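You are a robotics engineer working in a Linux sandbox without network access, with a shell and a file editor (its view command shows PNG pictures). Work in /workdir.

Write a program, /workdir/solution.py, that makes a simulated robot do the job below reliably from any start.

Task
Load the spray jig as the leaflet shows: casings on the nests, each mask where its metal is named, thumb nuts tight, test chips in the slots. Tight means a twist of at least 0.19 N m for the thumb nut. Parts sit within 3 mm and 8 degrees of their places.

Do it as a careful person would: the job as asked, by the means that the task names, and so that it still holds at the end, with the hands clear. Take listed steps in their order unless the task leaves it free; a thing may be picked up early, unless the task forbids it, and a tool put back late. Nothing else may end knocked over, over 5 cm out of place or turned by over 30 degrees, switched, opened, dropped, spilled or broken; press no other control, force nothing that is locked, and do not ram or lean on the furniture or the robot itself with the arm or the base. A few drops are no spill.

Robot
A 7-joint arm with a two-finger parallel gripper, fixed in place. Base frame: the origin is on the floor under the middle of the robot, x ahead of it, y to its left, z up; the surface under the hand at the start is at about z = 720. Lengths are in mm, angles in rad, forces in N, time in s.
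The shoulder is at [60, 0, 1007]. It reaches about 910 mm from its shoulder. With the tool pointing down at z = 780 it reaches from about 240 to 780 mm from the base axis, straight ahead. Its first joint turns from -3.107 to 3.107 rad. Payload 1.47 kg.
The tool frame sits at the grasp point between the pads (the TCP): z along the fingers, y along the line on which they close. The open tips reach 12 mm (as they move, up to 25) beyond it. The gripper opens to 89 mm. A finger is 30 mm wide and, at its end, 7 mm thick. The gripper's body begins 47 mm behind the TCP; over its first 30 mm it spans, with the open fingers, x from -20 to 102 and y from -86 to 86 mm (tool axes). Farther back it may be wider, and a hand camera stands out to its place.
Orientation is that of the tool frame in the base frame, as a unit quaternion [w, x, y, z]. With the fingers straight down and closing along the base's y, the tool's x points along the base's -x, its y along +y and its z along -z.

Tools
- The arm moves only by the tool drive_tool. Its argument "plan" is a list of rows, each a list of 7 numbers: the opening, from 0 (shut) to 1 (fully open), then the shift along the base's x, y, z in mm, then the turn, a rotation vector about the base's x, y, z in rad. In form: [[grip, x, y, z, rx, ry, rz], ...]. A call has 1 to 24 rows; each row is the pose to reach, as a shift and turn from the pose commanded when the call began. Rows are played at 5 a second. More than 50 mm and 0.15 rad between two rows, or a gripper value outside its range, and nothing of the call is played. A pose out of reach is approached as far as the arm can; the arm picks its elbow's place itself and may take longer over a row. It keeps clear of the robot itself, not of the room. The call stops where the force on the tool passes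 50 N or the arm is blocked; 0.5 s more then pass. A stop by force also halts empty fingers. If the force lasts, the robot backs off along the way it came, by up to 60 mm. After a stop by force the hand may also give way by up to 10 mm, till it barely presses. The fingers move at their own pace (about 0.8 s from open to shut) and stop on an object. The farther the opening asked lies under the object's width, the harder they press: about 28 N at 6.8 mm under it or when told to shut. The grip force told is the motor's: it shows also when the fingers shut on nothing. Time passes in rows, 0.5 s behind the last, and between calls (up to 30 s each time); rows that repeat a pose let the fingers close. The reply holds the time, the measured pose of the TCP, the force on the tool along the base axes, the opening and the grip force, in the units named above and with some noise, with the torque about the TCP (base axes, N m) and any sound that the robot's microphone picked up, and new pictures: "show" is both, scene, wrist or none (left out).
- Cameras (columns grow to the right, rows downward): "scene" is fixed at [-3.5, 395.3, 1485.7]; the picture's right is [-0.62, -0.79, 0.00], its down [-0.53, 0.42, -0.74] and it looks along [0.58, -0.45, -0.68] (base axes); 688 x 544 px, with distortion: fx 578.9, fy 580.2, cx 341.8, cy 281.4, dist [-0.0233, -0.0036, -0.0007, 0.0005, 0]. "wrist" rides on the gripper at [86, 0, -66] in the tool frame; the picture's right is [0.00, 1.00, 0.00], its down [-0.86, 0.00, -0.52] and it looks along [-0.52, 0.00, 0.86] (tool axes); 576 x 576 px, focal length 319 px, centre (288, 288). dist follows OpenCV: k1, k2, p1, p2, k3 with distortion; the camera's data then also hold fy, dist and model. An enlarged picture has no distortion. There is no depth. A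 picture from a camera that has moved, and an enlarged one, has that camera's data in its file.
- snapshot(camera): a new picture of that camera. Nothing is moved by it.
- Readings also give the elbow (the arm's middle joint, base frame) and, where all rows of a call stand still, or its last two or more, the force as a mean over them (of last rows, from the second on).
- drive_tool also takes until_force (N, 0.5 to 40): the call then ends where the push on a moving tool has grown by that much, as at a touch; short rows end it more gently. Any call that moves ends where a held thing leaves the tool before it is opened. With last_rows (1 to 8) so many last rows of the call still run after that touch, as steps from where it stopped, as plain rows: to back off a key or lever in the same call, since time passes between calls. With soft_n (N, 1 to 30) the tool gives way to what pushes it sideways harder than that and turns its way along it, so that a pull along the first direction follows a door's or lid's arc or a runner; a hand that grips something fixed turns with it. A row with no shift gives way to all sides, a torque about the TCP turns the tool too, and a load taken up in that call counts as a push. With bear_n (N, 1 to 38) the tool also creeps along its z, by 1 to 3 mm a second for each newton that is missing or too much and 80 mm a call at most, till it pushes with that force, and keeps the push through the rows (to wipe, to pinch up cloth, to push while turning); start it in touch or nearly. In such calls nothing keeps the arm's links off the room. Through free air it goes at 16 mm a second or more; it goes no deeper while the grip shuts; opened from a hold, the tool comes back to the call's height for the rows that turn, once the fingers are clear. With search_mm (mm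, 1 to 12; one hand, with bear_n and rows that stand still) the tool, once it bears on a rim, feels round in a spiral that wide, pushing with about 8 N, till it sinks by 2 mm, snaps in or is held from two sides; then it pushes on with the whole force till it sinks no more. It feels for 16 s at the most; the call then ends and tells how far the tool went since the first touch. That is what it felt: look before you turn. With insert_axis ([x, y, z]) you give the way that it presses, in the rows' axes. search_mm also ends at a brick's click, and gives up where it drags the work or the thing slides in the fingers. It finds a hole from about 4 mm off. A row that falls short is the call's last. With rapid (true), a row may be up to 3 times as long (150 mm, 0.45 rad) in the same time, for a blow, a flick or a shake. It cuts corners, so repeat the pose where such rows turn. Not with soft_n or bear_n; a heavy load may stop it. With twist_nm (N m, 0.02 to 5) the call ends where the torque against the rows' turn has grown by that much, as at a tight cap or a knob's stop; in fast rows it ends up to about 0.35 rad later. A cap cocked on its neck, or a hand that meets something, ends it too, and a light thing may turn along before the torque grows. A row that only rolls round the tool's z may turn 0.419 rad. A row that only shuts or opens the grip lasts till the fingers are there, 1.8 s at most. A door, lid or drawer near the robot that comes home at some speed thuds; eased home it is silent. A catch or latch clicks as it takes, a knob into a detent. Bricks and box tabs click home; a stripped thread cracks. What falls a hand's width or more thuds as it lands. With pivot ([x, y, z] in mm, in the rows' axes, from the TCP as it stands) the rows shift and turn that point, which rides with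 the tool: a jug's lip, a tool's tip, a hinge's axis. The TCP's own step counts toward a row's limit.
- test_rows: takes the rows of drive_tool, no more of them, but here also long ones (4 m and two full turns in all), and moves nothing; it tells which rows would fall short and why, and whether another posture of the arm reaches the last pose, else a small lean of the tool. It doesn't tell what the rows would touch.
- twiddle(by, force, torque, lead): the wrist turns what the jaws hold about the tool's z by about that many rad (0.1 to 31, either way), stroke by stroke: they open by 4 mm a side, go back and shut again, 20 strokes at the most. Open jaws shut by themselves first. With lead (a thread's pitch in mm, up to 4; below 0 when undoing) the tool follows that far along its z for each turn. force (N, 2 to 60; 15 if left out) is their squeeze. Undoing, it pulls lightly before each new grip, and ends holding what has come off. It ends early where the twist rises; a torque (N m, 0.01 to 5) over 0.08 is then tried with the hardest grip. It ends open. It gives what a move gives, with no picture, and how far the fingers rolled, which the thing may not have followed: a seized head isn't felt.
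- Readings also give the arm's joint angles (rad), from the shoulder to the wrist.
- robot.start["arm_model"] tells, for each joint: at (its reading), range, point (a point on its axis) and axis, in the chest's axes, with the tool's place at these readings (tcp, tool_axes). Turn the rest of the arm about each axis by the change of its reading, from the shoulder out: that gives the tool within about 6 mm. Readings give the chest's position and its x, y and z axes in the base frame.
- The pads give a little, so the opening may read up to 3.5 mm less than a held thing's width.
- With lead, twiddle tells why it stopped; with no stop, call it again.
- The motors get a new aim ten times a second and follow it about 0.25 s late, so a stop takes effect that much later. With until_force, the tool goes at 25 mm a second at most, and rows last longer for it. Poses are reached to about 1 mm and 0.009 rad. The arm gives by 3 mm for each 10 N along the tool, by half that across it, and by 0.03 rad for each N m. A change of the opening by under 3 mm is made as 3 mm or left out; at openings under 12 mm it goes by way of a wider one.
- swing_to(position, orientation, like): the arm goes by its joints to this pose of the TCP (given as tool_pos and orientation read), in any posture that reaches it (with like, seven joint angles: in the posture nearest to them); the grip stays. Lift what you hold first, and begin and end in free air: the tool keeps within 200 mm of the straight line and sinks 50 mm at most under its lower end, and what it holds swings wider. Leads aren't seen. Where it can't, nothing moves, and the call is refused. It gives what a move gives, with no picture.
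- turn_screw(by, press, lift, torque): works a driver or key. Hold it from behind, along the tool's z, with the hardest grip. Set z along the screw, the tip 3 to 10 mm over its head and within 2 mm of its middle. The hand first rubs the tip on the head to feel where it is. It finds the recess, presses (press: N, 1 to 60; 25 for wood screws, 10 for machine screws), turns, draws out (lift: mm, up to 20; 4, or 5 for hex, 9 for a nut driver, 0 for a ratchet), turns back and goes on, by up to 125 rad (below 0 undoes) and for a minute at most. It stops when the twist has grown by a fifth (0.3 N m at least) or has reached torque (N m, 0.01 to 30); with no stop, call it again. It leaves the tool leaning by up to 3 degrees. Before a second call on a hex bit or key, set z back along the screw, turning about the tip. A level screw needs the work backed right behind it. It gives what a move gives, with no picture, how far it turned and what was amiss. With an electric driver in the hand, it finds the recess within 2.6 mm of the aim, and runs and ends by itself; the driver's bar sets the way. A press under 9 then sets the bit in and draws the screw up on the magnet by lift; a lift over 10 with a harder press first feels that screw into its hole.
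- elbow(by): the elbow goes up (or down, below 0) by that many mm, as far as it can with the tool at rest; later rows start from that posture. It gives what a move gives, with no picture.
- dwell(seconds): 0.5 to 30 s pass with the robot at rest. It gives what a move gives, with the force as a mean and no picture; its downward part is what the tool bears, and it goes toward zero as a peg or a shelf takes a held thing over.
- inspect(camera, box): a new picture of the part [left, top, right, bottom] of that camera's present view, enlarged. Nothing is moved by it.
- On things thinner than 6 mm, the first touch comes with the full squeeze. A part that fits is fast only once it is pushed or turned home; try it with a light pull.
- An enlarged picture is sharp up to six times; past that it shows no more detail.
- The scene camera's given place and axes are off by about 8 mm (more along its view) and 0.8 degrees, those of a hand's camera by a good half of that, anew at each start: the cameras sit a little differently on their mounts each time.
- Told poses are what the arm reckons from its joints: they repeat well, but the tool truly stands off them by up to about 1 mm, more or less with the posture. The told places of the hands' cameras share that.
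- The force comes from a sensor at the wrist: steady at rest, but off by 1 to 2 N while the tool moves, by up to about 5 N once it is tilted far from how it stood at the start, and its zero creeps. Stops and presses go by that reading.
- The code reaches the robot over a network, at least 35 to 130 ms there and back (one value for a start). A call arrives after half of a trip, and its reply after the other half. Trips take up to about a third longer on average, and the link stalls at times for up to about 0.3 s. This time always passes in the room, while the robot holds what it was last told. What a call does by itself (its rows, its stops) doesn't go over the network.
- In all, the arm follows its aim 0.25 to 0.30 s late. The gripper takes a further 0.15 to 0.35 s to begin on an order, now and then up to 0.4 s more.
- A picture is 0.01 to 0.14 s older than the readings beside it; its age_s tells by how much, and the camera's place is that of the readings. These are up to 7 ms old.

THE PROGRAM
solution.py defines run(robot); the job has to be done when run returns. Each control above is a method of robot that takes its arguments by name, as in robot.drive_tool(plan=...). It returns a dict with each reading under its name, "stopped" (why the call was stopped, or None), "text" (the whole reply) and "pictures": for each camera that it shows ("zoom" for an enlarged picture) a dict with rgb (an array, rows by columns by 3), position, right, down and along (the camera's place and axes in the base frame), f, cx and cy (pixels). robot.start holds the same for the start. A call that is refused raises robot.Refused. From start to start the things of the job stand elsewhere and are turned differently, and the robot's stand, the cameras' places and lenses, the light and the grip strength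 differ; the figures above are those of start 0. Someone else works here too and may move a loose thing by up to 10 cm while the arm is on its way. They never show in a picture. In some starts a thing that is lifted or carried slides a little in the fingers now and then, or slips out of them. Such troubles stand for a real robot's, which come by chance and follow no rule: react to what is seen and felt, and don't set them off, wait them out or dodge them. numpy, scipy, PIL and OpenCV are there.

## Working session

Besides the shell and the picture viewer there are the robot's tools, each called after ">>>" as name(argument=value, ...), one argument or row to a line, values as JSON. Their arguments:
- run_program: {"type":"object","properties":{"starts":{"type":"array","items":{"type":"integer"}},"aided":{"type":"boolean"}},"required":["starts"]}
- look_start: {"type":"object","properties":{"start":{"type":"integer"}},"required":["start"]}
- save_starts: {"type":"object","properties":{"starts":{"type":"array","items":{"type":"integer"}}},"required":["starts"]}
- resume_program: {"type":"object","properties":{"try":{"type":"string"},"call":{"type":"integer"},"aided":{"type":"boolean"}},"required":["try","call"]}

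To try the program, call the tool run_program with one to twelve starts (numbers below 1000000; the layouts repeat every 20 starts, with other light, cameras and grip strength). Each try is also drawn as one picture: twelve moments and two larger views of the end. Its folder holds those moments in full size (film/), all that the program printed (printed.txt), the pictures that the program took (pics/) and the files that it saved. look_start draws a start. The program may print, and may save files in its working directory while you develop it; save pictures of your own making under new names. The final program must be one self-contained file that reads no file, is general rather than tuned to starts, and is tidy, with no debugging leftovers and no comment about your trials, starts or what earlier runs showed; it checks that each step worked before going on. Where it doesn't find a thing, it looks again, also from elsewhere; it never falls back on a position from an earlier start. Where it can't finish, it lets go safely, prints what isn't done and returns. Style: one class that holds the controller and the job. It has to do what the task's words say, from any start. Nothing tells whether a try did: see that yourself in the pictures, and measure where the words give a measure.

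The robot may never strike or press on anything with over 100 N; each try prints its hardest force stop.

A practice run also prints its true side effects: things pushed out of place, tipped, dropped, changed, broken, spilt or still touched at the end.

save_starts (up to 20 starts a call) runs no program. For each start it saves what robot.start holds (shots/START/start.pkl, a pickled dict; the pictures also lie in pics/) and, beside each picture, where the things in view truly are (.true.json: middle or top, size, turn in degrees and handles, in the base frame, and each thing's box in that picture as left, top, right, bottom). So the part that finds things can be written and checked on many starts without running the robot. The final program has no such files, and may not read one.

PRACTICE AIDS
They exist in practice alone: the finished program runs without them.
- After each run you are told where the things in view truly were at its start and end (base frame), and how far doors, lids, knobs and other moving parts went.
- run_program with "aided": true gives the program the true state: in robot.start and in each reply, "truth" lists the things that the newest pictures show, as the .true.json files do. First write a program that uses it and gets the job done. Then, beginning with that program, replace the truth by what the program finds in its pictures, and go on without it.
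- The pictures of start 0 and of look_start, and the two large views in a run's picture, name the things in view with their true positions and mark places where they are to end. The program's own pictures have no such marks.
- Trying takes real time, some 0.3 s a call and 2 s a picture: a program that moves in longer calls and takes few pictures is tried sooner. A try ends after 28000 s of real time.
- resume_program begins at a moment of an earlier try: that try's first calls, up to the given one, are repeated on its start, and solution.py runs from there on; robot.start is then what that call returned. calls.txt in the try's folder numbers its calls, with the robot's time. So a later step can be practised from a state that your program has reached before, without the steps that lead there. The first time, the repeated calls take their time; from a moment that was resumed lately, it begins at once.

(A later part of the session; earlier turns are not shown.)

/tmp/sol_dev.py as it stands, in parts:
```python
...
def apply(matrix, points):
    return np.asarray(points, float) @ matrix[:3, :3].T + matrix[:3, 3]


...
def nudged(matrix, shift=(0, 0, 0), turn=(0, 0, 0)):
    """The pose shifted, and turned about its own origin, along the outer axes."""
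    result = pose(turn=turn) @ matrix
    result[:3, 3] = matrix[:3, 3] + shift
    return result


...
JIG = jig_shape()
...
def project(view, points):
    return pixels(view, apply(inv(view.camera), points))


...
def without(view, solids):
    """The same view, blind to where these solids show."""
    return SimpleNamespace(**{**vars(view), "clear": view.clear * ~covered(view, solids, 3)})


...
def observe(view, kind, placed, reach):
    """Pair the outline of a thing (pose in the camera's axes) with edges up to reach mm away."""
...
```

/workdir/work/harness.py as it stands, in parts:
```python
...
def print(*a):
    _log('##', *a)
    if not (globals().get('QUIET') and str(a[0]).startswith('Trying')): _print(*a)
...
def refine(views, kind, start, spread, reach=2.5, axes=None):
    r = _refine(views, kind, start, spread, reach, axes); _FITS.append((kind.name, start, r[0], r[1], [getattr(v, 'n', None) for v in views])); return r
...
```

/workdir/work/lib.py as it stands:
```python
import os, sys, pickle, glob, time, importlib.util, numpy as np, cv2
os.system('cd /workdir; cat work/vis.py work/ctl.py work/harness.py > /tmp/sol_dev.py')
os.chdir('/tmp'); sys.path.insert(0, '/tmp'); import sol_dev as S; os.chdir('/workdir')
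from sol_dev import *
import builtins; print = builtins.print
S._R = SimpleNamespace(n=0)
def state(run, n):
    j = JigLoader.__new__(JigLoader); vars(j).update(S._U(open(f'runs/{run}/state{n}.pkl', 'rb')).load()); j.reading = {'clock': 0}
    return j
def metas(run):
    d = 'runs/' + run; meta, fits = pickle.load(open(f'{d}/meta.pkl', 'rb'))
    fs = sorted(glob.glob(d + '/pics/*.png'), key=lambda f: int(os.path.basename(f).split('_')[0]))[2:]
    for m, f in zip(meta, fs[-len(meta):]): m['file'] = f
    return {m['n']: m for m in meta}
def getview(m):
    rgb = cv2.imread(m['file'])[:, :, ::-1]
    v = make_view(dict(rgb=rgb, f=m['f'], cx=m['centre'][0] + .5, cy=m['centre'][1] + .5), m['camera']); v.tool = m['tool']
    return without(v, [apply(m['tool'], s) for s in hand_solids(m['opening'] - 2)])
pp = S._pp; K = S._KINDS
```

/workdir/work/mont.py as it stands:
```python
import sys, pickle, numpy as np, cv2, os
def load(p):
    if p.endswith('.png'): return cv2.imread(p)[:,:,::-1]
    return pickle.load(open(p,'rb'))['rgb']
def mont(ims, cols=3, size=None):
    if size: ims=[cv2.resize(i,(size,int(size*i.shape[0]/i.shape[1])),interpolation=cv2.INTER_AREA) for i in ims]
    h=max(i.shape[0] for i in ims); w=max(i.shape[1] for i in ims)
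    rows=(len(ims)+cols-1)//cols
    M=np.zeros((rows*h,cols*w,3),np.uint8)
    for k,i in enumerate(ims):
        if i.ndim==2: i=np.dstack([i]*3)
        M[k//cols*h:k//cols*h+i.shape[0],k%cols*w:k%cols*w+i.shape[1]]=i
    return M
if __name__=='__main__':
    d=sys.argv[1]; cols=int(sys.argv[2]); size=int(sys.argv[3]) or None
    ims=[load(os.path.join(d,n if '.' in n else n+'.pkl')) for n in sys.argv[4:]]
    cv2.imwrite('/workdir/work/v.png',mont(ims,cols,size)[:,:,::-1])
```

```bash
cd /workdir; awk '/plan test chip/{f=1} f' runs/027_start16/log.txt | grep -v -E "^\s+(File|r =|self|return|raise|like|~|\^)|Traceback" | cut -c1-190 | head -75
```

```text
1055/385 plan test chip [510.3 230.5 750.7   0.    0.   89.8] -> [ 629.3 -242.   760.     0.     0.    -0.5] w 24 [ 0.  0. 12.] in [ 0.   0.  28.9] head/lean [(-0.0, -0.0), (-1.58, -0.0)]
1058/387 see_again [0.35 0.93 0.   0.   0.   1.24] [0.9 0.9]
1066/392 pick op 24.1 22.6 err [-0.62  0.    0.35  0.23 -0.23 -0.05]
1080/401 see_in_hand [-0.01 -0.21 -0.46  0.01 -0.07  1.33] [0.92 0.8  0.94 0.94 0.91 0.94]
1080/402 follow [ 1.02 -0.19  0.16  0.    0.   -0.13] [0.73]
1085/405 lower_in True [ 0.1  -0.02  0.2 ] [-1.1, 0.8, 3.2]
1089/408 sits True [ 0.63 -1.22  0.59 -2.9  -0.37 -0.27] [1.]
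@ 408 transfer
1089/408 plan test chip [510.6 280.7 750.7   0.    0.   89.8] -> [633.   32.2 760.1   0.    0.  179.4] w 24 [ 0.  0. 12.] in [ 0.   0.  28.9] head/lean [(-0.0, -0.0), (1.56, -0.0)]
1094/411 see_again [-0.22  0.16  0.    0.    0.    0.41] [0.96 0.96]
1101/416 pick op 24.1 18.8 err [-0.45  0.   -0.15 -0.11 -0.23  0.05]
1112/424 see_in_hand [-0.03 -0.15 -0.46  0.   -0.13  0.54] [0.92 0.77 0.94 0.92 0.91 0.94]
1112/425 follow [ 0.01  0.6   0.2   0.    0.   -0.03] [0.59]
1116/428 feel_to [ 0.42  0.61 16.4 ] [-0.3, 0.3, 0.5]
1116/428 lower_in False [ 0.42  0.61 13.9 ] [-0.3, 0.3, 0.5]
1117/430 see_in_hand [ 0.01  0.    0.01 -0.    0.03 -0.03] [0.92 0.85 0.94 0.92 0.92 0.94]
1117/431 follow [-0.37 -0.09  0.17  0.    0.    0.02] [0.61]
1121/434 feel_to [-0.07  0.19 16.12] [-0.2, 0.3, 0.5]
1121/434 lower_in False [-0.07  0.19 13.62] [-0.2, 0.3, 0.5]
1122/436 see_in_hand [-0.   -0.   -0.    0.   -0.    0.01] [0.92 0.84 0.92 0.92 0.78 0.94]
1122/437 follow [ 0.33  0.2   0.07  0.    0.   -0.06] [0.6]
1126/440 feel_to [ 0.56 -0.2  16.05] [0.1, 0.4, 0.4]
1126/440 lower_in False [ 0.56 -0.2  13.55] [0.1, 0.4, 0.4]
1127/442 see_in_hand [-0.    0.    0.01  0.   -0.01  0.01] [0.92 0.79 0.94 0.92 0.91 0.94]
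1127/443 follow [ 0.3  -0.24  0.16  0.    0.    0.19] [0.6]
1131/446 feel_to [-0.28  0.24 15.89] [-0.1, 0.3, 0.3]
1131/446 lower_in False [-0.28  0.24 13.39] [-0.1, 0.3, 0.3]
1132/448 see_in_hand [ 0.   -0.   -0.01 -0.    0.02 -0.01] [0.92 0.82 0.94 0.92 0.91 0.94]
1132/449 follow [-0.14  0.14  0.09  0.    0.   -0.03] [0.62]
1136/452 feel_to [ 0.08 -0.81 15.91] [-0.2, 0.4, 0.3]
1136/452 lower_in False [ 0.08 -0.81 13.41] [-0.2, 0.4, 0.3]
1137/454 see_in_hand [-0. -0.  0.  0. -0.  0.] [0.92 0.44 0.94 0.92 0.92 0.94]
1137/455 follow [ 0.25  0.07  0.12  0.    0.   -0.13] [0.59]
1141/458 feel_to [ 0.81  0.63 15.79] [-0.2, 0.4, 0.3]
1141/458 lower_in False [ 0.81  0.63 13.29] [-0.2, 0.4, 0.3]
1142/460 see_in_hand [-0.   -0.    0.   -0.   -0.01 -0.06] [0.92 0.36 0.92 0.92 0.8  0.94]
1142/461 follow [-0.02 -0.01 -0.02  0.    0.    0.12] [0.58]
1146/464 feel_to [-0.37 -0.06 15.6 ] [-0.1, 0.4, 0.5]
1146/464 lower_in False [-0.37 -0.06 13.1 ] [-0.1, 0.4, 0.5]
1147/466 see_in_hand [-0.   -0.    0.    0.   -0.    0.04] [0.92 0.52 0.93 0.91 0.92 0.93]
1147/467 follow [ 0.32 -0.06  0.04  0.    0.   -0.06] [0.59]
1151/470 feel_to [-0.35  0.4  15.96] [0.1, 0.4, 0.5]
1151/470 lower_in False [-0.35  0.4  13.46] [0.1, 0.4, 0.5]
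1152/472 see_in_hand [ 0.01 -0.03  0.   -0.    0.07 -0.01] [0.92 0.4  0.92 0.92 0.79 0.95]
1152/473 follow [-0.45  0.12 -0.07  0.    0.    0.08] [0.58]
1156/476 feel_to [ 0.57  0.26 15.54] [-0.1, 0.3, 0.3]
1156/476 lower_in False [ 0.57  0.26 13.04] [-0.1, 0.3, 0.3]
1157/478 see_in_hand [ 0.22 -0.01  0.08 -0.    1.04  0.1 ] [0.91 0.86 0.95 0.94 0.91 0.95]
1157/479 follow [0.54 0.16 0.07 0.   0.   0.08] [0.58]
1162/482 feel_to [ 0.32 -0.3  15.79] [-0.1, 0.4, 0.5]
1162/482 lower_in False [ 0.32 -0.3  13.29] [-0.1, 0.4, 0.5]
## Trying again: the test chip does not go into its place
@ 483 recover
1169/487 feel_to [ 0.   -0.15 17.11] [0.1, 0.4, 0.3]
1172/489 set_aside [630.1 108.6 748.1  -0.    0.  179.5]
1188/498 follow [-0.66 -0.03  0.12  0.    0.   -0.23] [0.58]
1188/498 identify test chip [630. 109. 738.] [630.5 130.3 731.1 -89.4   1.6  -0.4] [0.95 0.94]
1188/498 laid_to_rest [630.5 130.1 729.4 -90.    0.   -0.4] [0.97 0.94]
1188/498 search_near test chip True (array([630.5, 130.1, 729.4, -90. ,   0. ,  -0.4]), False)
1195/500 follow [-1.15 -0.65 -0.8   0.    0.    0.23] [0.96]
1195/500 sits True [ 0.05  1.4   0.29  4.28 -0.05  0.03] [0.97]
1195/500 sits True [ 0.62  0.13 -0.01 -0.95  0.06 -0.35] [0.99]
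1195/500 sits True [ 0.28 -0.38  0.85  1.07  0.01 -0.47] [0.99]
1195/500 sits True [ 0.15 -0.22  0.63 -0.12  0.26 -0.42] [1.]
1195/500 sits True [-0.11 -0.2   0.69 -0.79  1.45 -1.71] [0.94]
1195/500 sits True [-0.15 -0.09  0.34 -1.84 -1.55 -0.87] [0.83]
1195/500 sits True [-0.14 -0.19  0.55  1.42 -1.23  1.18] [0.91]
1195/500 check_jig [-0.302, -0.019, 0.094, 2.478, 0.37, 0.262, -0.55]
@ 500 transfer
1195/500 plan test chip [630.5 130.1 729.4 -90.    0.   -0.4] -> [631.5  32.4 760.3 180.    0.   -0.5] w 24 [  0.   0. -12.] in [-3.6 -0.  34.5] head/lean [(1.56, 0.8), (1.56, -0.77)]
1200/503 see_again [-0.83  0.22  0.   -0.    0.    0.33] [0.99 0.99]
1205/506 feel_to [-0.11 -0.44  3.03] [-0.8, -0.7, 1.3]
1208/508 pick op 24.1 19.9 err [-0.22  0.    1.03  0.16 -0.11 -0.03]
1214/512 see_in_hand [ 0.19 -0.32  0.68 -0.71 -1.61 -0.88] [0.99 0.99 0.99 0.99 0.99 0.99]
1214/513 follow [-1.7  -0.59 -0.31  0.    0.   -0.59] [0.68]
```

```bash
cd /workdir && awk '/plan test chip/{f=1} f' runs/027_start34/log.txt | grep -v follow | cut -c1-150 | head -64; echo; awk '/plan test chip/{f=1} f' runs/027_start27/log.txt | cut -c1-170 | head -30; grep -h swing runs/027*/log.txt | grep -v File | cut -c1-140 | grep -v "self\." | head
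```

```text
1137/467 plan test chip [509.3 229.9 750.1   0.    0.   89.9] -> [ 628.4 -242.1  759.     0.     0.    -0.4] w 24 [ 0.  0. 12.] in [ 0.   0.  28.9] he
1140/469 see_again [0.6  0.15 0.   0.   0.   0.19] [0.99 0.99]
1147/474 pick op 23.9 27.8 err [ 0.38  0.   -0.24 -0.11 -0.   -0.11]
1160/483 see_in_hand [-0.15 -0.17 -0.97  0.   -0.71  0.1 ] [0.91 0.43 0.83 0.92 0.91 0.92]
1166/487 feel_to [ 0.39 -0.08  3.21] [0.3, -0.2, 0.7]
1166/487 lower_in True [ 0.39 -0.08  0.71] [0.3, -0.2, 0.7]
1169/490 sits True [ 0.37 -0.28  0.54 -1.19  0.07 -0.83] [0.97]
@ 490 transfer
1169/490 plan test chip [509.5 280.2 750.1   0.    0.   89.4] -> [631.9  32.3 759.    0.    0.  179.4] w 24 [ 0.  0. 12.] in [ 0.   0.  28.9] head/lea
1174/493 see_again [ 0.23 -0.14  0.    0.    0.    0.13] [0.99 0.99]
1180/498 pick op 23.9 22.3 err [ 0.04  0.   -0.14  0.12  0.23  0.06]
1190/506 see_in_hand [-0.15  0.02 -0.8   0.   -0.7   0.11] [0.89 0.86 0.45 0.94 0.9  0.94]
1194/510 feel_to [ 0.51  0.31 16.98] [0.1, -0.2, 0.5]
1194/510 lower_in False [ 0.51  0.31 14.48] [0.1, -0.2, 0.5]
1195/512 see_in_hand [ 0.01 -0.01 -0.    0.    0.04 -0.04] [0.89 0.79 0.86 0.94 0.9  0.94]
1199/516 feel_to [ 0.14 -0.13 16.69] [0.1, -0.2, 0.7]
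1199/516 lower_in False [ 0.14 -0.13 14.19] [0.1, -0.2, 0.7]
1200/518 see_in_hand [-0.    0.01  0.01 -0.   -0.01  0.02] [0.89 0.79 0.85 0.9  0.94 0.94]
1204/522 feel_to [ 0.52 -0.28 16.47] [0.3, -0.2, 0.5]
1204/522 lower_in False [ 0.52 -0.28 13.97] [0.3, -0.2, 0.5]
1205/524 see_in_hand [ 0.   -0.   -0.01  0.    0.02 -0.08] [0.89 0.77 0.74 0.94 0.9  0.94]
1208/528 feel_to [-0.59  0.09 16.  ] [0.1, 0.0, 0.3]
1208/528 lower_in False [-0.59  0.09 13.5 ] [0.1, 0.0, 0.3]
1209/530 see_in_hand [-0.    0.    0.01 -0.   -0.01  0.09] [0.89 0.88 0.76 0.9  0.94 0.94]
1213/534 feel_to [ 0.58 -0.02 16.45] [0.2, -0.2, 0.5]
1213/534 lower_in False [ 0.58 -0.02 13.95] [0.2, -0.2, 0.5]
1214/536 see_in_hand [-0.   -0.01  0.    0.   -0.01 -0.05] [0.89 0.78 0.86 0.94 0.9  0.94]
1217/540 feel_to [-0.03 -0.14 16.28] [0.4, 0.0, 0.7]
1217/540 lower_in False [-0.03 -0.14 13.78] [0.4, 0.0, 0.7]
1218/542 see_in_hand [ 0.28 -0.02  0.14  0.    1.35  0.23] [0.88 0.51 0.87 0.87 0.87 0.87]
1222/546 feel_to [-0.14  0.37 15.98] [0.4, -0.1, 0.5]
1222/546 lower_in False [-0.14  0.37 13.48] [0.4, -0.1, 0.5]
1222/548 see_in_hand [-0.29  0.01 -0.14 -0.   -1.37 -0.23] [0.89 0.71 0.79 0.81 0.94 0.94]
1226/552 feel_to [ 0.31  0.04 15.98] [0.6, -0.2, 0.4]
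1226/552 lower_in False [ 0.31  0.04 13.48] [0.6, -0.2, 0.4]
1227/554 see_in_hand [ 0.    0.   -0.01  0.    0.   -0.03] [0.89 0.43 0.87 0.94 0.9  0.94]
1231/558 feel_to [-0.21 -0.16 15.61] [0.4, -0.1, 0.5]
1231/558 lower_in False [-0.21 -0.16 13.11] [0.4, -0.1, 0.5]
1232/560 see_in_hand [ 0.   -0.    0.   -0.    0.02  0.02] [0.89 0.8  0.89 0.94 0.9  0.94]
1236/564 feel_to [ 0.45 -0.16 15.73] [0.4, -0.1, 0.4]
1236/564 lower_in False [ 0.45 -0.16 13.23] [0.4, -0.1, 0.4]
## Trying again: the test chip does not go into its place
@ 565 recover
1243/569 feel_to [ 0.32  0.43 17.88] [0.5, -0.1, 0.2]
1246/571 set_aside [631.4 109.7 748.1  -0.2   0.2 179.4]
1262/580 identify test chip [631. 110. 737.] None [0.9  0.89 0.3  0.28 0.24 0.22]
1262/580 search_near test chip False False
1302/594 identify test chip [630. 107. 737.] [631.4 109.5 746.8 179.8   0.3 180. ] [0.91 0.9  0.38 0.37 0.33 0.31]
1302/594 laid_to_rest [ 631.3  109.4  747.1  180.     0.  -179.8] [0.89 0.9 ]
1302/594 search_near test chip True (array([ 631.3,  109.4,  747.1,  180. ,    0. , -179.8]), False)
1302/594 take_stock tes:631,109,-180 [0.85 0.84 1.   0.45 0.47 0.72 0.9  0.9  0.9  0.   0.   0.   0.9  0.9  0.9  0.   0.   0.   0.9  0.9 ]
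1308/596 sits True [ 0.02  1.66  0.3   3.54  0.27 -0.1 ] [1.]
1308/596 sits True [ 0.12 -0.27  0.62  0.58 -0.18 -0.68] [0.99]
1308/596 sits True [ 0.06  0.26  0.56  0.17  0.53 -0.38] [1.]
1308/596 sits True [-0.28  0.24  0.73 -1.07 -1.49  0.03] [0.81]
1308/596 sits True [-0.18 -0.08  0.89 -0.05  1.35  0.02] [0.96]
1308/596 sits True [-0.23 -0.34  0.98  0.52 -0.59  1.09] [0.91]
1308/596 sits True [ 0.37  0.03 -0.07 -0.59  0.06 -0.65] [1.]
1308/596 check_jig [-0.051, 0.019, -0.143, 2.473, 0.405, 0.223, -0.567]
@ 596 transfer
1308/596 plan test chip [ 631.3  109.4  747.1  180.     0.  -179.8] -> [630.2  31.7 759.  180.    0.  179.5] w 24 [  0.   0. -12.] in [ 0.   0.  28.9]
1313/599 see_again [ 0.3   0.02  0.   -0.    0.   -0.23] [1. 1.]
1320/604 pick op 23.9 22.7 err [ 0.24  0.    0.18 -0.   -0.16 -0.28]
1326/610 see_in_hand [-0.07 -0.28 -0.56 -0.   -0.32 -0.12] [0.91 0.83 0.44 0.94 0.91 0.94]

1045/378 plan test chip [510.4 229.7 749.2   0.    0.   90.7] -> [ 630.9 -242.7  758.9    0.     0.     0.1] w 24 [ 0.  0. 12.] in [ 0.   0.  28.9] head/lean [(0.01, -0.0
1048/380 see_again [0.28 0.31 0.   0.   0.   0.78] [0.97 0.97]
1056/385 pick op 24.1 27.9 err [-0.32  0.   -0.18  0.   -0.23 -0.09]
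1070/394 see_in_hand [-0.06  0.04 -0.78  0.01 -0.26  1.22] [0.91 0.8  0.9  0.91 0.54 0.89]
1070/395 follow [-0.45 -0.19 -0.05  0.    0.   -0.15] [0.74]
1077/398 feel_to [ 0.15 -0.15  2.6 ] [-1.2, 0.2, 0.7]
1077/398 lower_in True [ 0.15 -0.15  0.1 ] [-1.2, 0.2, 0.7]
1080/401 sits True [ 0.36 -1.06  0.48 -1.59 -0.2   0.27] [1.]
@ 401 transfer
1080/401 plan test chip [510.4 280.  749.2   0.    0.   89.9] -> [630.5  31.5 758.9   0.    0.  179.9] w 24 [ 0.  0. 12.] in [ 0.   0.  28.9] head/lean [(-0.0, -0.0), (1.
1085/404 see_again [1.01 0.   0.   0.   0.   3.24] [0.93 0.94]
1092/409 pick op 24.1 22.7 err [-0.49  0.    0.12  0.23 -0.11 -0.01]
1103/417 see_in_hand [-0.17  0.08 -1.52  0.01 -0.82  3.02] [0.91 0.79 0.85 0.89 0.94 0.91]
1103/418 follow [0.33 0.8  0.29 0.   0.   0.08] [0.77]
1109/421 feel_to [-0.04  0.1   3.25] [-0.9, -0.1, 0.3]
1109/421 lower_in True [-0.04  0.1   0.75] [-0.9, -0.1, 0.3]
1112/424 sits False [-0.28  0.4   0.33  6.6   0.35 -0.42] [1.]
## Trying again: the test chip does not sit right
@ 424 recover
1130/434 follow [ 0.8  -0.65 -0.25  0.    0.    0.09] [0.92]
1130/434 search_near test chip True (array([630.2,  31.3, 758. ,   3.8,   0.1,  -0. ]), True)
1132/436 follow [ 0.19 -0.03 -0.02  0.    0.   -0.13] [0.94]
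1132/436 sits True [-0.16  1.3   0.31  4.24  0.12 -0.15] [0.99]
1132/436 sits True [ 0.19  0.12  0.34 -0.51 -0.1  -0.39] [1.]
1132/436 sits True [ 0.15 -0.45  0.76  0.23 -0.13 -0.4 ] [0.99]
1132/436 sits True [ 0.06 -0.13  0.47 -0.22  0.39 -0.18] [1.]
1132/436 sits True [-0.4   0.07  1.48  0.04  1.41 -0.89] [0.97]
1132/436 sits True [-0.41  0.36  1.22 -1.16  0.03  0.41] [0.88]
1132/436 sits True [-0.46 -0.26  1.34  0.81 -0.1  -0.98] [0.94]
1132/436 sits True [ 0.62 -0.52  0.3  -3.23 -0.57 -0.09] [0.99]
27/15 swing [-0.888, -0.248, 0.663, 2.473, 0.698, 0.4, -0.78] -> [-0.44, -0.11, 0.26, 2.251, 0.126, 0.703, -0.264]
45/27 swing [-0.469, -0.026, 0.791, 2.117, -0.11, 0.766, 0.391] -> [-0.361, -0.072, 0.147, 2.178, 0.105, 0.745, -0.283]
248/175 swing [-0.887, -0.201, 0.644, 2.4, 0.468, 0.501, -0.592] -> [-0.314, -0.07, 0.101, 2.178, 0.105, 0.744, -0.274]
1286/582 swing [-0.253, 0.009, 0.398, 2.295, 1.812, 0.346, -2.03] -> [-0.466, -0.077, 0.25, 2.182, 0.124, 0.744, -0.297]
1298/588 swing [-0.504, 0.447, 0.796, 1.623, -0.34, 1.211, -0.901] -> [-0.44, -0.073, 0.227, 2.18, 0.115, 0.742, -0.284]
10/5 swing [-1.41, -0.058, 1.211, 2.155, 0.168, 0.721, -0.297] -> [-0.506, -0.023, 0.319, 2.157, 0.096, 0.716, -0.246]
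31/17 swing [-2.311, 0.377, 2.047, 2.475, -0.517, 0.344, 0.12] -> [-0.333, -0.023, 0.148, 2.159, 0.086, 0.714, -0.241]
242/175 swing [-1.143, -0.216, 0.901, 2.365, 0.534, 0.529, -0.634] -> [-0.354, -0.037, 0.154, 2.169, 0.099, 0.717, -0.264]
26/15 swing [-1.147, -0.293, 0.913, 2.442, 0.824, 0.456, -0.866] -> [-0.305, -0.051, 0.086, 2.19, 0.112, 0.71, -0.291]
69/29 swing [-0.089, 0.309, 0.661, 1.73, -0.112, 1.295, 0.597] -> [-0.391, -0.049, 0.183, 2.154, 0.101, 0.745, -0.272]
```

```bash
cd /workdir/work && cat > t12.py <<'EOF'
from lib import *
from mont import mont
# overlay of the jig fit in given looks: run:n
ims = []
for a in sys.argv[1:]:
    run, n = a.split(':'); n = int(n); M = metas(run); m = M[n]; v = getview(m)
    nxt = min(k for k in M if k > n); J = M[nxt]['jig']
    v = without(v, [apply(P, s) for name, P in m['parts'] for s in K[name].solids])
    tcp = m['tool'][:3, 3]; c = np.array([tcp[0], tcp[1], J[2, 3] + 25]); u, w = project(v, c); r = 130; s = 256 / r; A = np.array([[s, 0, 256 - s * u], [0, s, 256 - s * w]])
    im = cv2.warpAffine((v.rgb * (0.7 + 0.3 * v.clear[..., None])).astype(np.uint8), A, (512, 512), flags=cv2.INTER_CUBIC).copy()
    o = observe(v, JIG, inv(v.camera) @ J, 0.6)
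    for p, cl, wt, g in zip(project(v, apply(J, o.points)), o.clear, o.weight, o.gap):
        if cl: cv2.circle(im, (A @ (*p, 1)).round().astype(int).tolist(), 1, (0, 255, 0) if wt > .5 and abs(g) < 0.7 else (255, 0, 0), -1)
    ims.append(im); print(a, pp(J), o.clear.sum(), len(o.clear))
    for dx in (-4, -2, 0, 2):
        f, sc = refine([v], JIG, nudged(J, (dx, 0, 0)), (1.5, 1.5, 0.3, 0, 0, 0.008), 2.5); print('   ', dx, pp(f), apply(f, (0, -137.2 * np.sign(J[1,1] * (J[1,3]-tcp[1])), 32)).round(1), round(sc, 2))
cv2.imwrite('/workdir/work/v.png', mont(ims, 2, 512)[:, :, ::-1])
EOF
python3 t12.py 027_start16:425 027_start34:507; grep -A3 "^1190/506" ../runs/027_start34/log.txt
```

```text
027_start16:425 [ 631.5 -104.4  728.3    0.     0.    -0.7] 125 744
    -4 [ 628.4 -104.4  728.3    0.     0.    -0.6] [629.9  32.8 760.3] 0.79
    -2 [ 628.4 -104.4  728.3    0.     0.    -0.6] [629.9  32.8 760.3] 0.79
    0 [ 631.6 -104.3  728.5    0.     0.    -0.6] [633.1  32.9 760.5] 0.62
    2 [ 633.1 -104.3  728.5    0.     0.    -0.6] [634.7  32.9 760.5] 0.6
027_start34:507 [ 631.2 -105.3  727.3    0.     0.    -0.4] 120 778
    -4 [ 628.9 -105.2  727.3    0.     0.    -0.3] [629.5  32.  759.3] 0.75
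    -2 [ 628.9 -105.2  727.3    0.     0.    -0.3] [629.5  32.  759.3] 0.75
    0 [ 631.4 -105.2  727.5    0.     0.    -0.4] [632.3  32.  759.5] 0.58
    2 [ 633.  -105.2  727.5    0.     0.    -0.4] [633.9  32.  759.5] 0.54
1190/506 see_in_hand [-0.15  0.02 -0.8   0.   -0.7   0.11] [0.89 0.86 0.45 0.94 0.9  0.94]
1190/507 follow [ 0.84 -0.38  0.26  0.    0.    0.19] [0.6]
1194/510 feel_to [ 0.51  0.31 16.98] [0.1, -0.2, 0.5]
1194/510 lower_in False [ 0.51  0.31 14.48] [0.1, -0.2, 0.5]
```

View /workdir/work/v.png

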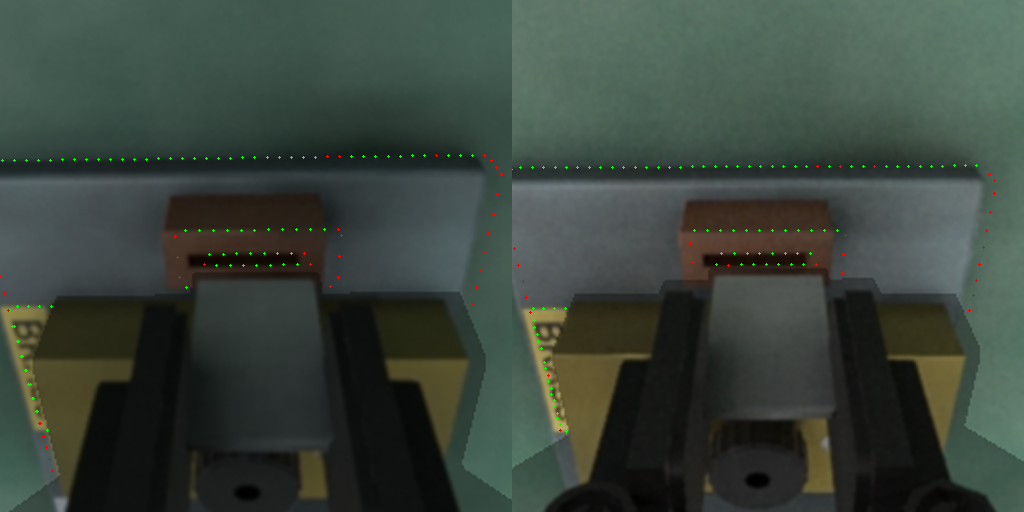

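```bash
cd /workdir && awk '/^1214\/512/{f=1} f' runs/027_start16/log.txt | grep -v -E "^\s+(File|r =|self|return|raise|like|~|\^|try)|Traceback|follow|see_in_hand|lower_in" | cut -c1-230 | head -24; tail -3 runs/027_start16/calls.txt | cut -c1-300; grep -n "upside" -B4 -A4 runs/027_start19/log.txt | cut -c1-200
```

```text
1218/516 feel_to [ 0.15  0.2  16.01] [-0.5, 0.8, 0.1]
1223/522 feel_to [ 0.22  0.19 16.78] [-0.8, 0.8, 0.0]
1228/528 feel_to [-0.2  -0.13 15.94] [-0.6, 0.7, -0.2]
1233/534 feel_to [ 0.31 -0.09 15.86] [-0.6, 0.7, -0.3]
1238/540 feel_to [-0.67  0.08 15.27] [-0.8, 0.8, -0.3]
1243/546 feel_to [ 0.23 -0.33 15.52] [-1.1, 0.8, -0.6]
1248/552 feel_to [ 0.42  0.46 15.6 ] [-0.7, 1.0, -0.2]
1254/558 feel_to [ 0.14  0.46 16.  ] [-0.3, 0.7, 0.0]
1258/564 feel_to [-0.01 -0.18 16.97] [-0.4, 0.8, -0.3]
1263/570 feel_to [-0.33 -0.17 15.57] [-0.6, 0.3, -0.2]
## Trying again: the test chip does not go into its place
@ 571 recover
1275/575 feel_to [-0.24  0.27 17.95] [-1.3, -0.5, -0.4]
1278/577 set_aside [630.1 109.  735.5 -90.   -0.1 -60.1]
1286/582 swing [-0.253, 0.009, 0.398, 2.295, 1.812, 0.346, -2.03] -> [-0.466, -0.077, 0.25, 2.182, 0.124, 0.744, -0.297]
1298/588 swing [-0.504, 0.447, 0.796, 1.623, -0.34, 1.211, -0.901] -> [-0.44, -0.073, 0.227, 2.18, 0.115, 0.742, -0.284]
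1300/590 identify test chip [630. 109. 738.] [630.4 108.7 730.4 -90.3   1.  120.7] [0.99]
1300/590 laid_to_rest [630.4 108.8 729.4 -90.    0.  120.7] [0.98 0.99]
1300/590 search_near test chip True (array([630.4, 108.8, 729.4, -90. ,   0. , 120.7]), False)
1307/592 sits True [ 0.09  1.29  0.3   4.25  0.04 -0.17] [0.99]
1307/592 sits True [ 0.51  0.08  0.07 -0.84  0.05 -0.3 ] [0.99]
1307/592 sits True [ 0.35 -0.36  0.79  1.14  0.06 -0.49] [0.99]
1307/592 sits True [ 0.18 -0.25  0.88  0.18  0.48 -0.35] [1.]
1307/592 sits True [ 0.04 -0.25  0.72 -0.71  1.05 -0.13] [0.94]
627 1359.2 s drive_tool
628 1360.3 s drive_tool
629 1361.5 s drive_tool
45-163/113 sits True [-0.27 -0.58  0.4   0.64  0.98 -0.06] [1.]
46-@ 113 transfer
47-163/113 plan casing [655.6 290.3 734.8   0.    0.    2.8] -> [ 658.  -190.1  749.5    0.     0.    -0.2] w 30.1 [-5.5 -1.8 -2. ] in [ 3.9 -4.3 19.6] head/lean [(-0.48, -0.0), (-0.53, -0.0)]
48-  see_again failed [np.float64(1.0), np.float64(1.0), np.float64(0.79)]
49:## Trying again: the casing may be upside down
50-@ 117 recover
51-181/126 swing [-0.024, 0.752, 0.716, 1.147, -0.469, 1.398, -0.887] -> [-0.44, -0.073, 0.218, 2.227, 0.129, 0.695, -0.311]
52-184/128 follow [ 0.   -0.29  0.01  0.    0.    0.04] [0.04]
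53-184/128 identify casing [656. 290. 737.] [655.5 289.9 735.5   1.1  -0.4   2.9] [0.99 0.73 0.7 ]
```

```bash
cd /workdir && awk '/^1307\/592 check_jig/{f=1} f' runs/027_start16/log.txt | grep -v -E "^\s+(File|r =|self|return|raise|like|~|\^|try)|Traceback" | cut -c1-260 | head -24; awk '/^1214\/512/{f=1} f' runs/027_start16/log.txt | grep -E "follow|see_in_hand" | head -6; cd work; python3 t12.py 027_start16:513 027_start16:549
```

```text
1307/592 check_jig [-0.422, -0.024, 0.213, 2.489, 0.398, 0.253, -0.578]
@ 592 transfer
1307/592 plan test chip [630.4 108.8 729.4 -90.    0.  120.7] -> [631.3  32.7 760.    0.    0.  179.6] w 24 [ 0.  0. 12.] in [-3.6  0.  34.5] head/lean [(0.54, 0.8), (1.56, -0.77)]
1311/595 see_again [-0.05  0.44  0.    0.    0.    0.42] [0.99 0.99]
1316/598 feel_to [-0.19 -0.17  2.83] [-0.2, -0.2, -0.6]
1319/600 pick op 24.1 22.1 err [-0.24  0.    0.71  0.1  -0.1  -0.06]
1333/604 drive SHORT [-2.12  1.25 -0.31  3.81  0.56 13.44] [0.265, 1.475, 0.794, 0.428, 1.677, -1.63, 1.963] [-0.2, 0.8, -1.1] clock: 1333.4 | tool_pos: [629.3, 61.2, 811.7] | orientation: [0.269, 0.584, 0.735, -0.214] | contact_force: [-0.2, 0.8, -1.1] | ft_t
1334/605 drive SHORT [-3.02  0.35 -0.21  3.92  0.49 13.04] [0.262, 1.473, 0.796, 0.435, 1.677, -1.632, 1.972] [-0.2, 0.8, -1.2] clock: 1334.2 | tool_pos: [628.4, 60.3, 811.8] | orientation: [0.268, 0.587, 0.733, -0.214] | contact_force: [-0.2, 0.8, -1.2] | ft_
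## Trying again: the arm fell short of a pose
@ 605 recover
1336/606 drive SHORT [ -1.4    0.2  -77.33   0.11  -0.31   0.29] [0.255, 1.314, 0.667, 0.503, 1.833, -1.667, 1.927] [-0.2, 0.6, -1.2] clock: 1335.5 | tool_pos: [627.0, 60.5, 880.6] | orientation: [0.27, 0.586, 0.734, -0.211] | contact_force: [-0.2, 0.6, -1.2] 
Refused: it found no way there; nothing moved

## Trying again: it found no way there; nothing moved
@ 606 recover
1337/607 drive SHORT [ -1.2    0.4  -51.33  -0.07  -0.31   0.37] [0.314, 1.307, 0.494, 0.374, 1.984, -1.674, 1.82] [-0.5, 0.9, -1.5] clock: 1336.6 | tool_pos: [625.8, 60.9, 906.6] | orientation: [0.273, 0.584, 0.735, -0.209] | contact_force: [-0.5, 0.9, -1.5] 
Refused: it found no way there; nothing moved

## Trying again: it found no way there; nothing moved
@ 607 recover
1338/608 drive SHORT [ -1.1    0.4  -41.33   0.02  -0.15   0.06] [0.291, 1.225, 0.466, 0.513, 2.026, -1.648, 1.871] [-0.5, 0.6, -0.9] clock: 1337.6 | tool_pos: [624.7, 61.3, 916.6] | orientation: [0.274, 0.584, 0.735, -0.208] | contact_force: [-0.5, 0.6, -0.9]
Refused: it found no way there; nothing moved

## Trying again: it found no way there; nothing moved
1214/512 see_in_hand [ 0.19 -0.32  0.68 -0.71 -1.61 -0.88] [0.99 0.99 0.99 0.99 0.99 0.99]
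1214/513 follow [-1.7  -0.59 -0.31  0.    0.   -0.59] [0.68]
1219/518 see_in_hand [ 0.27 -0.09 -0.59 -0.24  2.85 -0.28] [0.98 0.98 0.98 0.98 0.98 0.93]
1219/519 follow [-0.64 -0.23 -0.17  0.    0.   -0.19] [0.65]
1224/524 see_in_hand [-0.5   0.17  1.19  0.85 -5.72  1.08] [0.99 0.53 0.71 0.99 0.99 0.95]
1224/525 follow [-0.29 -0.16 -0.01  0.    0.   -0.11] [0.65]
027_start16:513 [ 628.7 -105.4  728.     0.     0.    -1.1] 57 353
    -4 [ 626.6 -105.1  728.     0.     0.    -1.4] [630.   32.1 760. ] 0.62
    -2 [ 627.9 -105.6  727.8    0.     0.    -1.4] [631.2  31.6 759.8] 0.71
    0 [ 628.2 -105.6  727.8    0.     0.    -1.3] [631.4  31.5 759.8] 0.7
    2 [ 628.4 -105.7  727.8    0.     0.    -1.2] [631.4  31.5 759.8] 0.7
027_start16:549 [ 627.7 -104.4  727.8    0.     0.    -1.2] 66 426
    -4 [ 623.7 -104.8  727.8    0.     0.    -1.9] [628.1  32.3 759.8] 0.45
    -2 [ 627.1 -104.5  727.9    0.     0.    -1.5] [630.6  32.6 759.9] 0.61
    0 [ 627.7 -104.3  727.9    0.     0.    -1.2] [630.6  32.9 759.9] 0.6
    2 [ 628.3 -104.2  727.9    0.     0.    -0.9] [630.5  33.  759.9] 0.6
```

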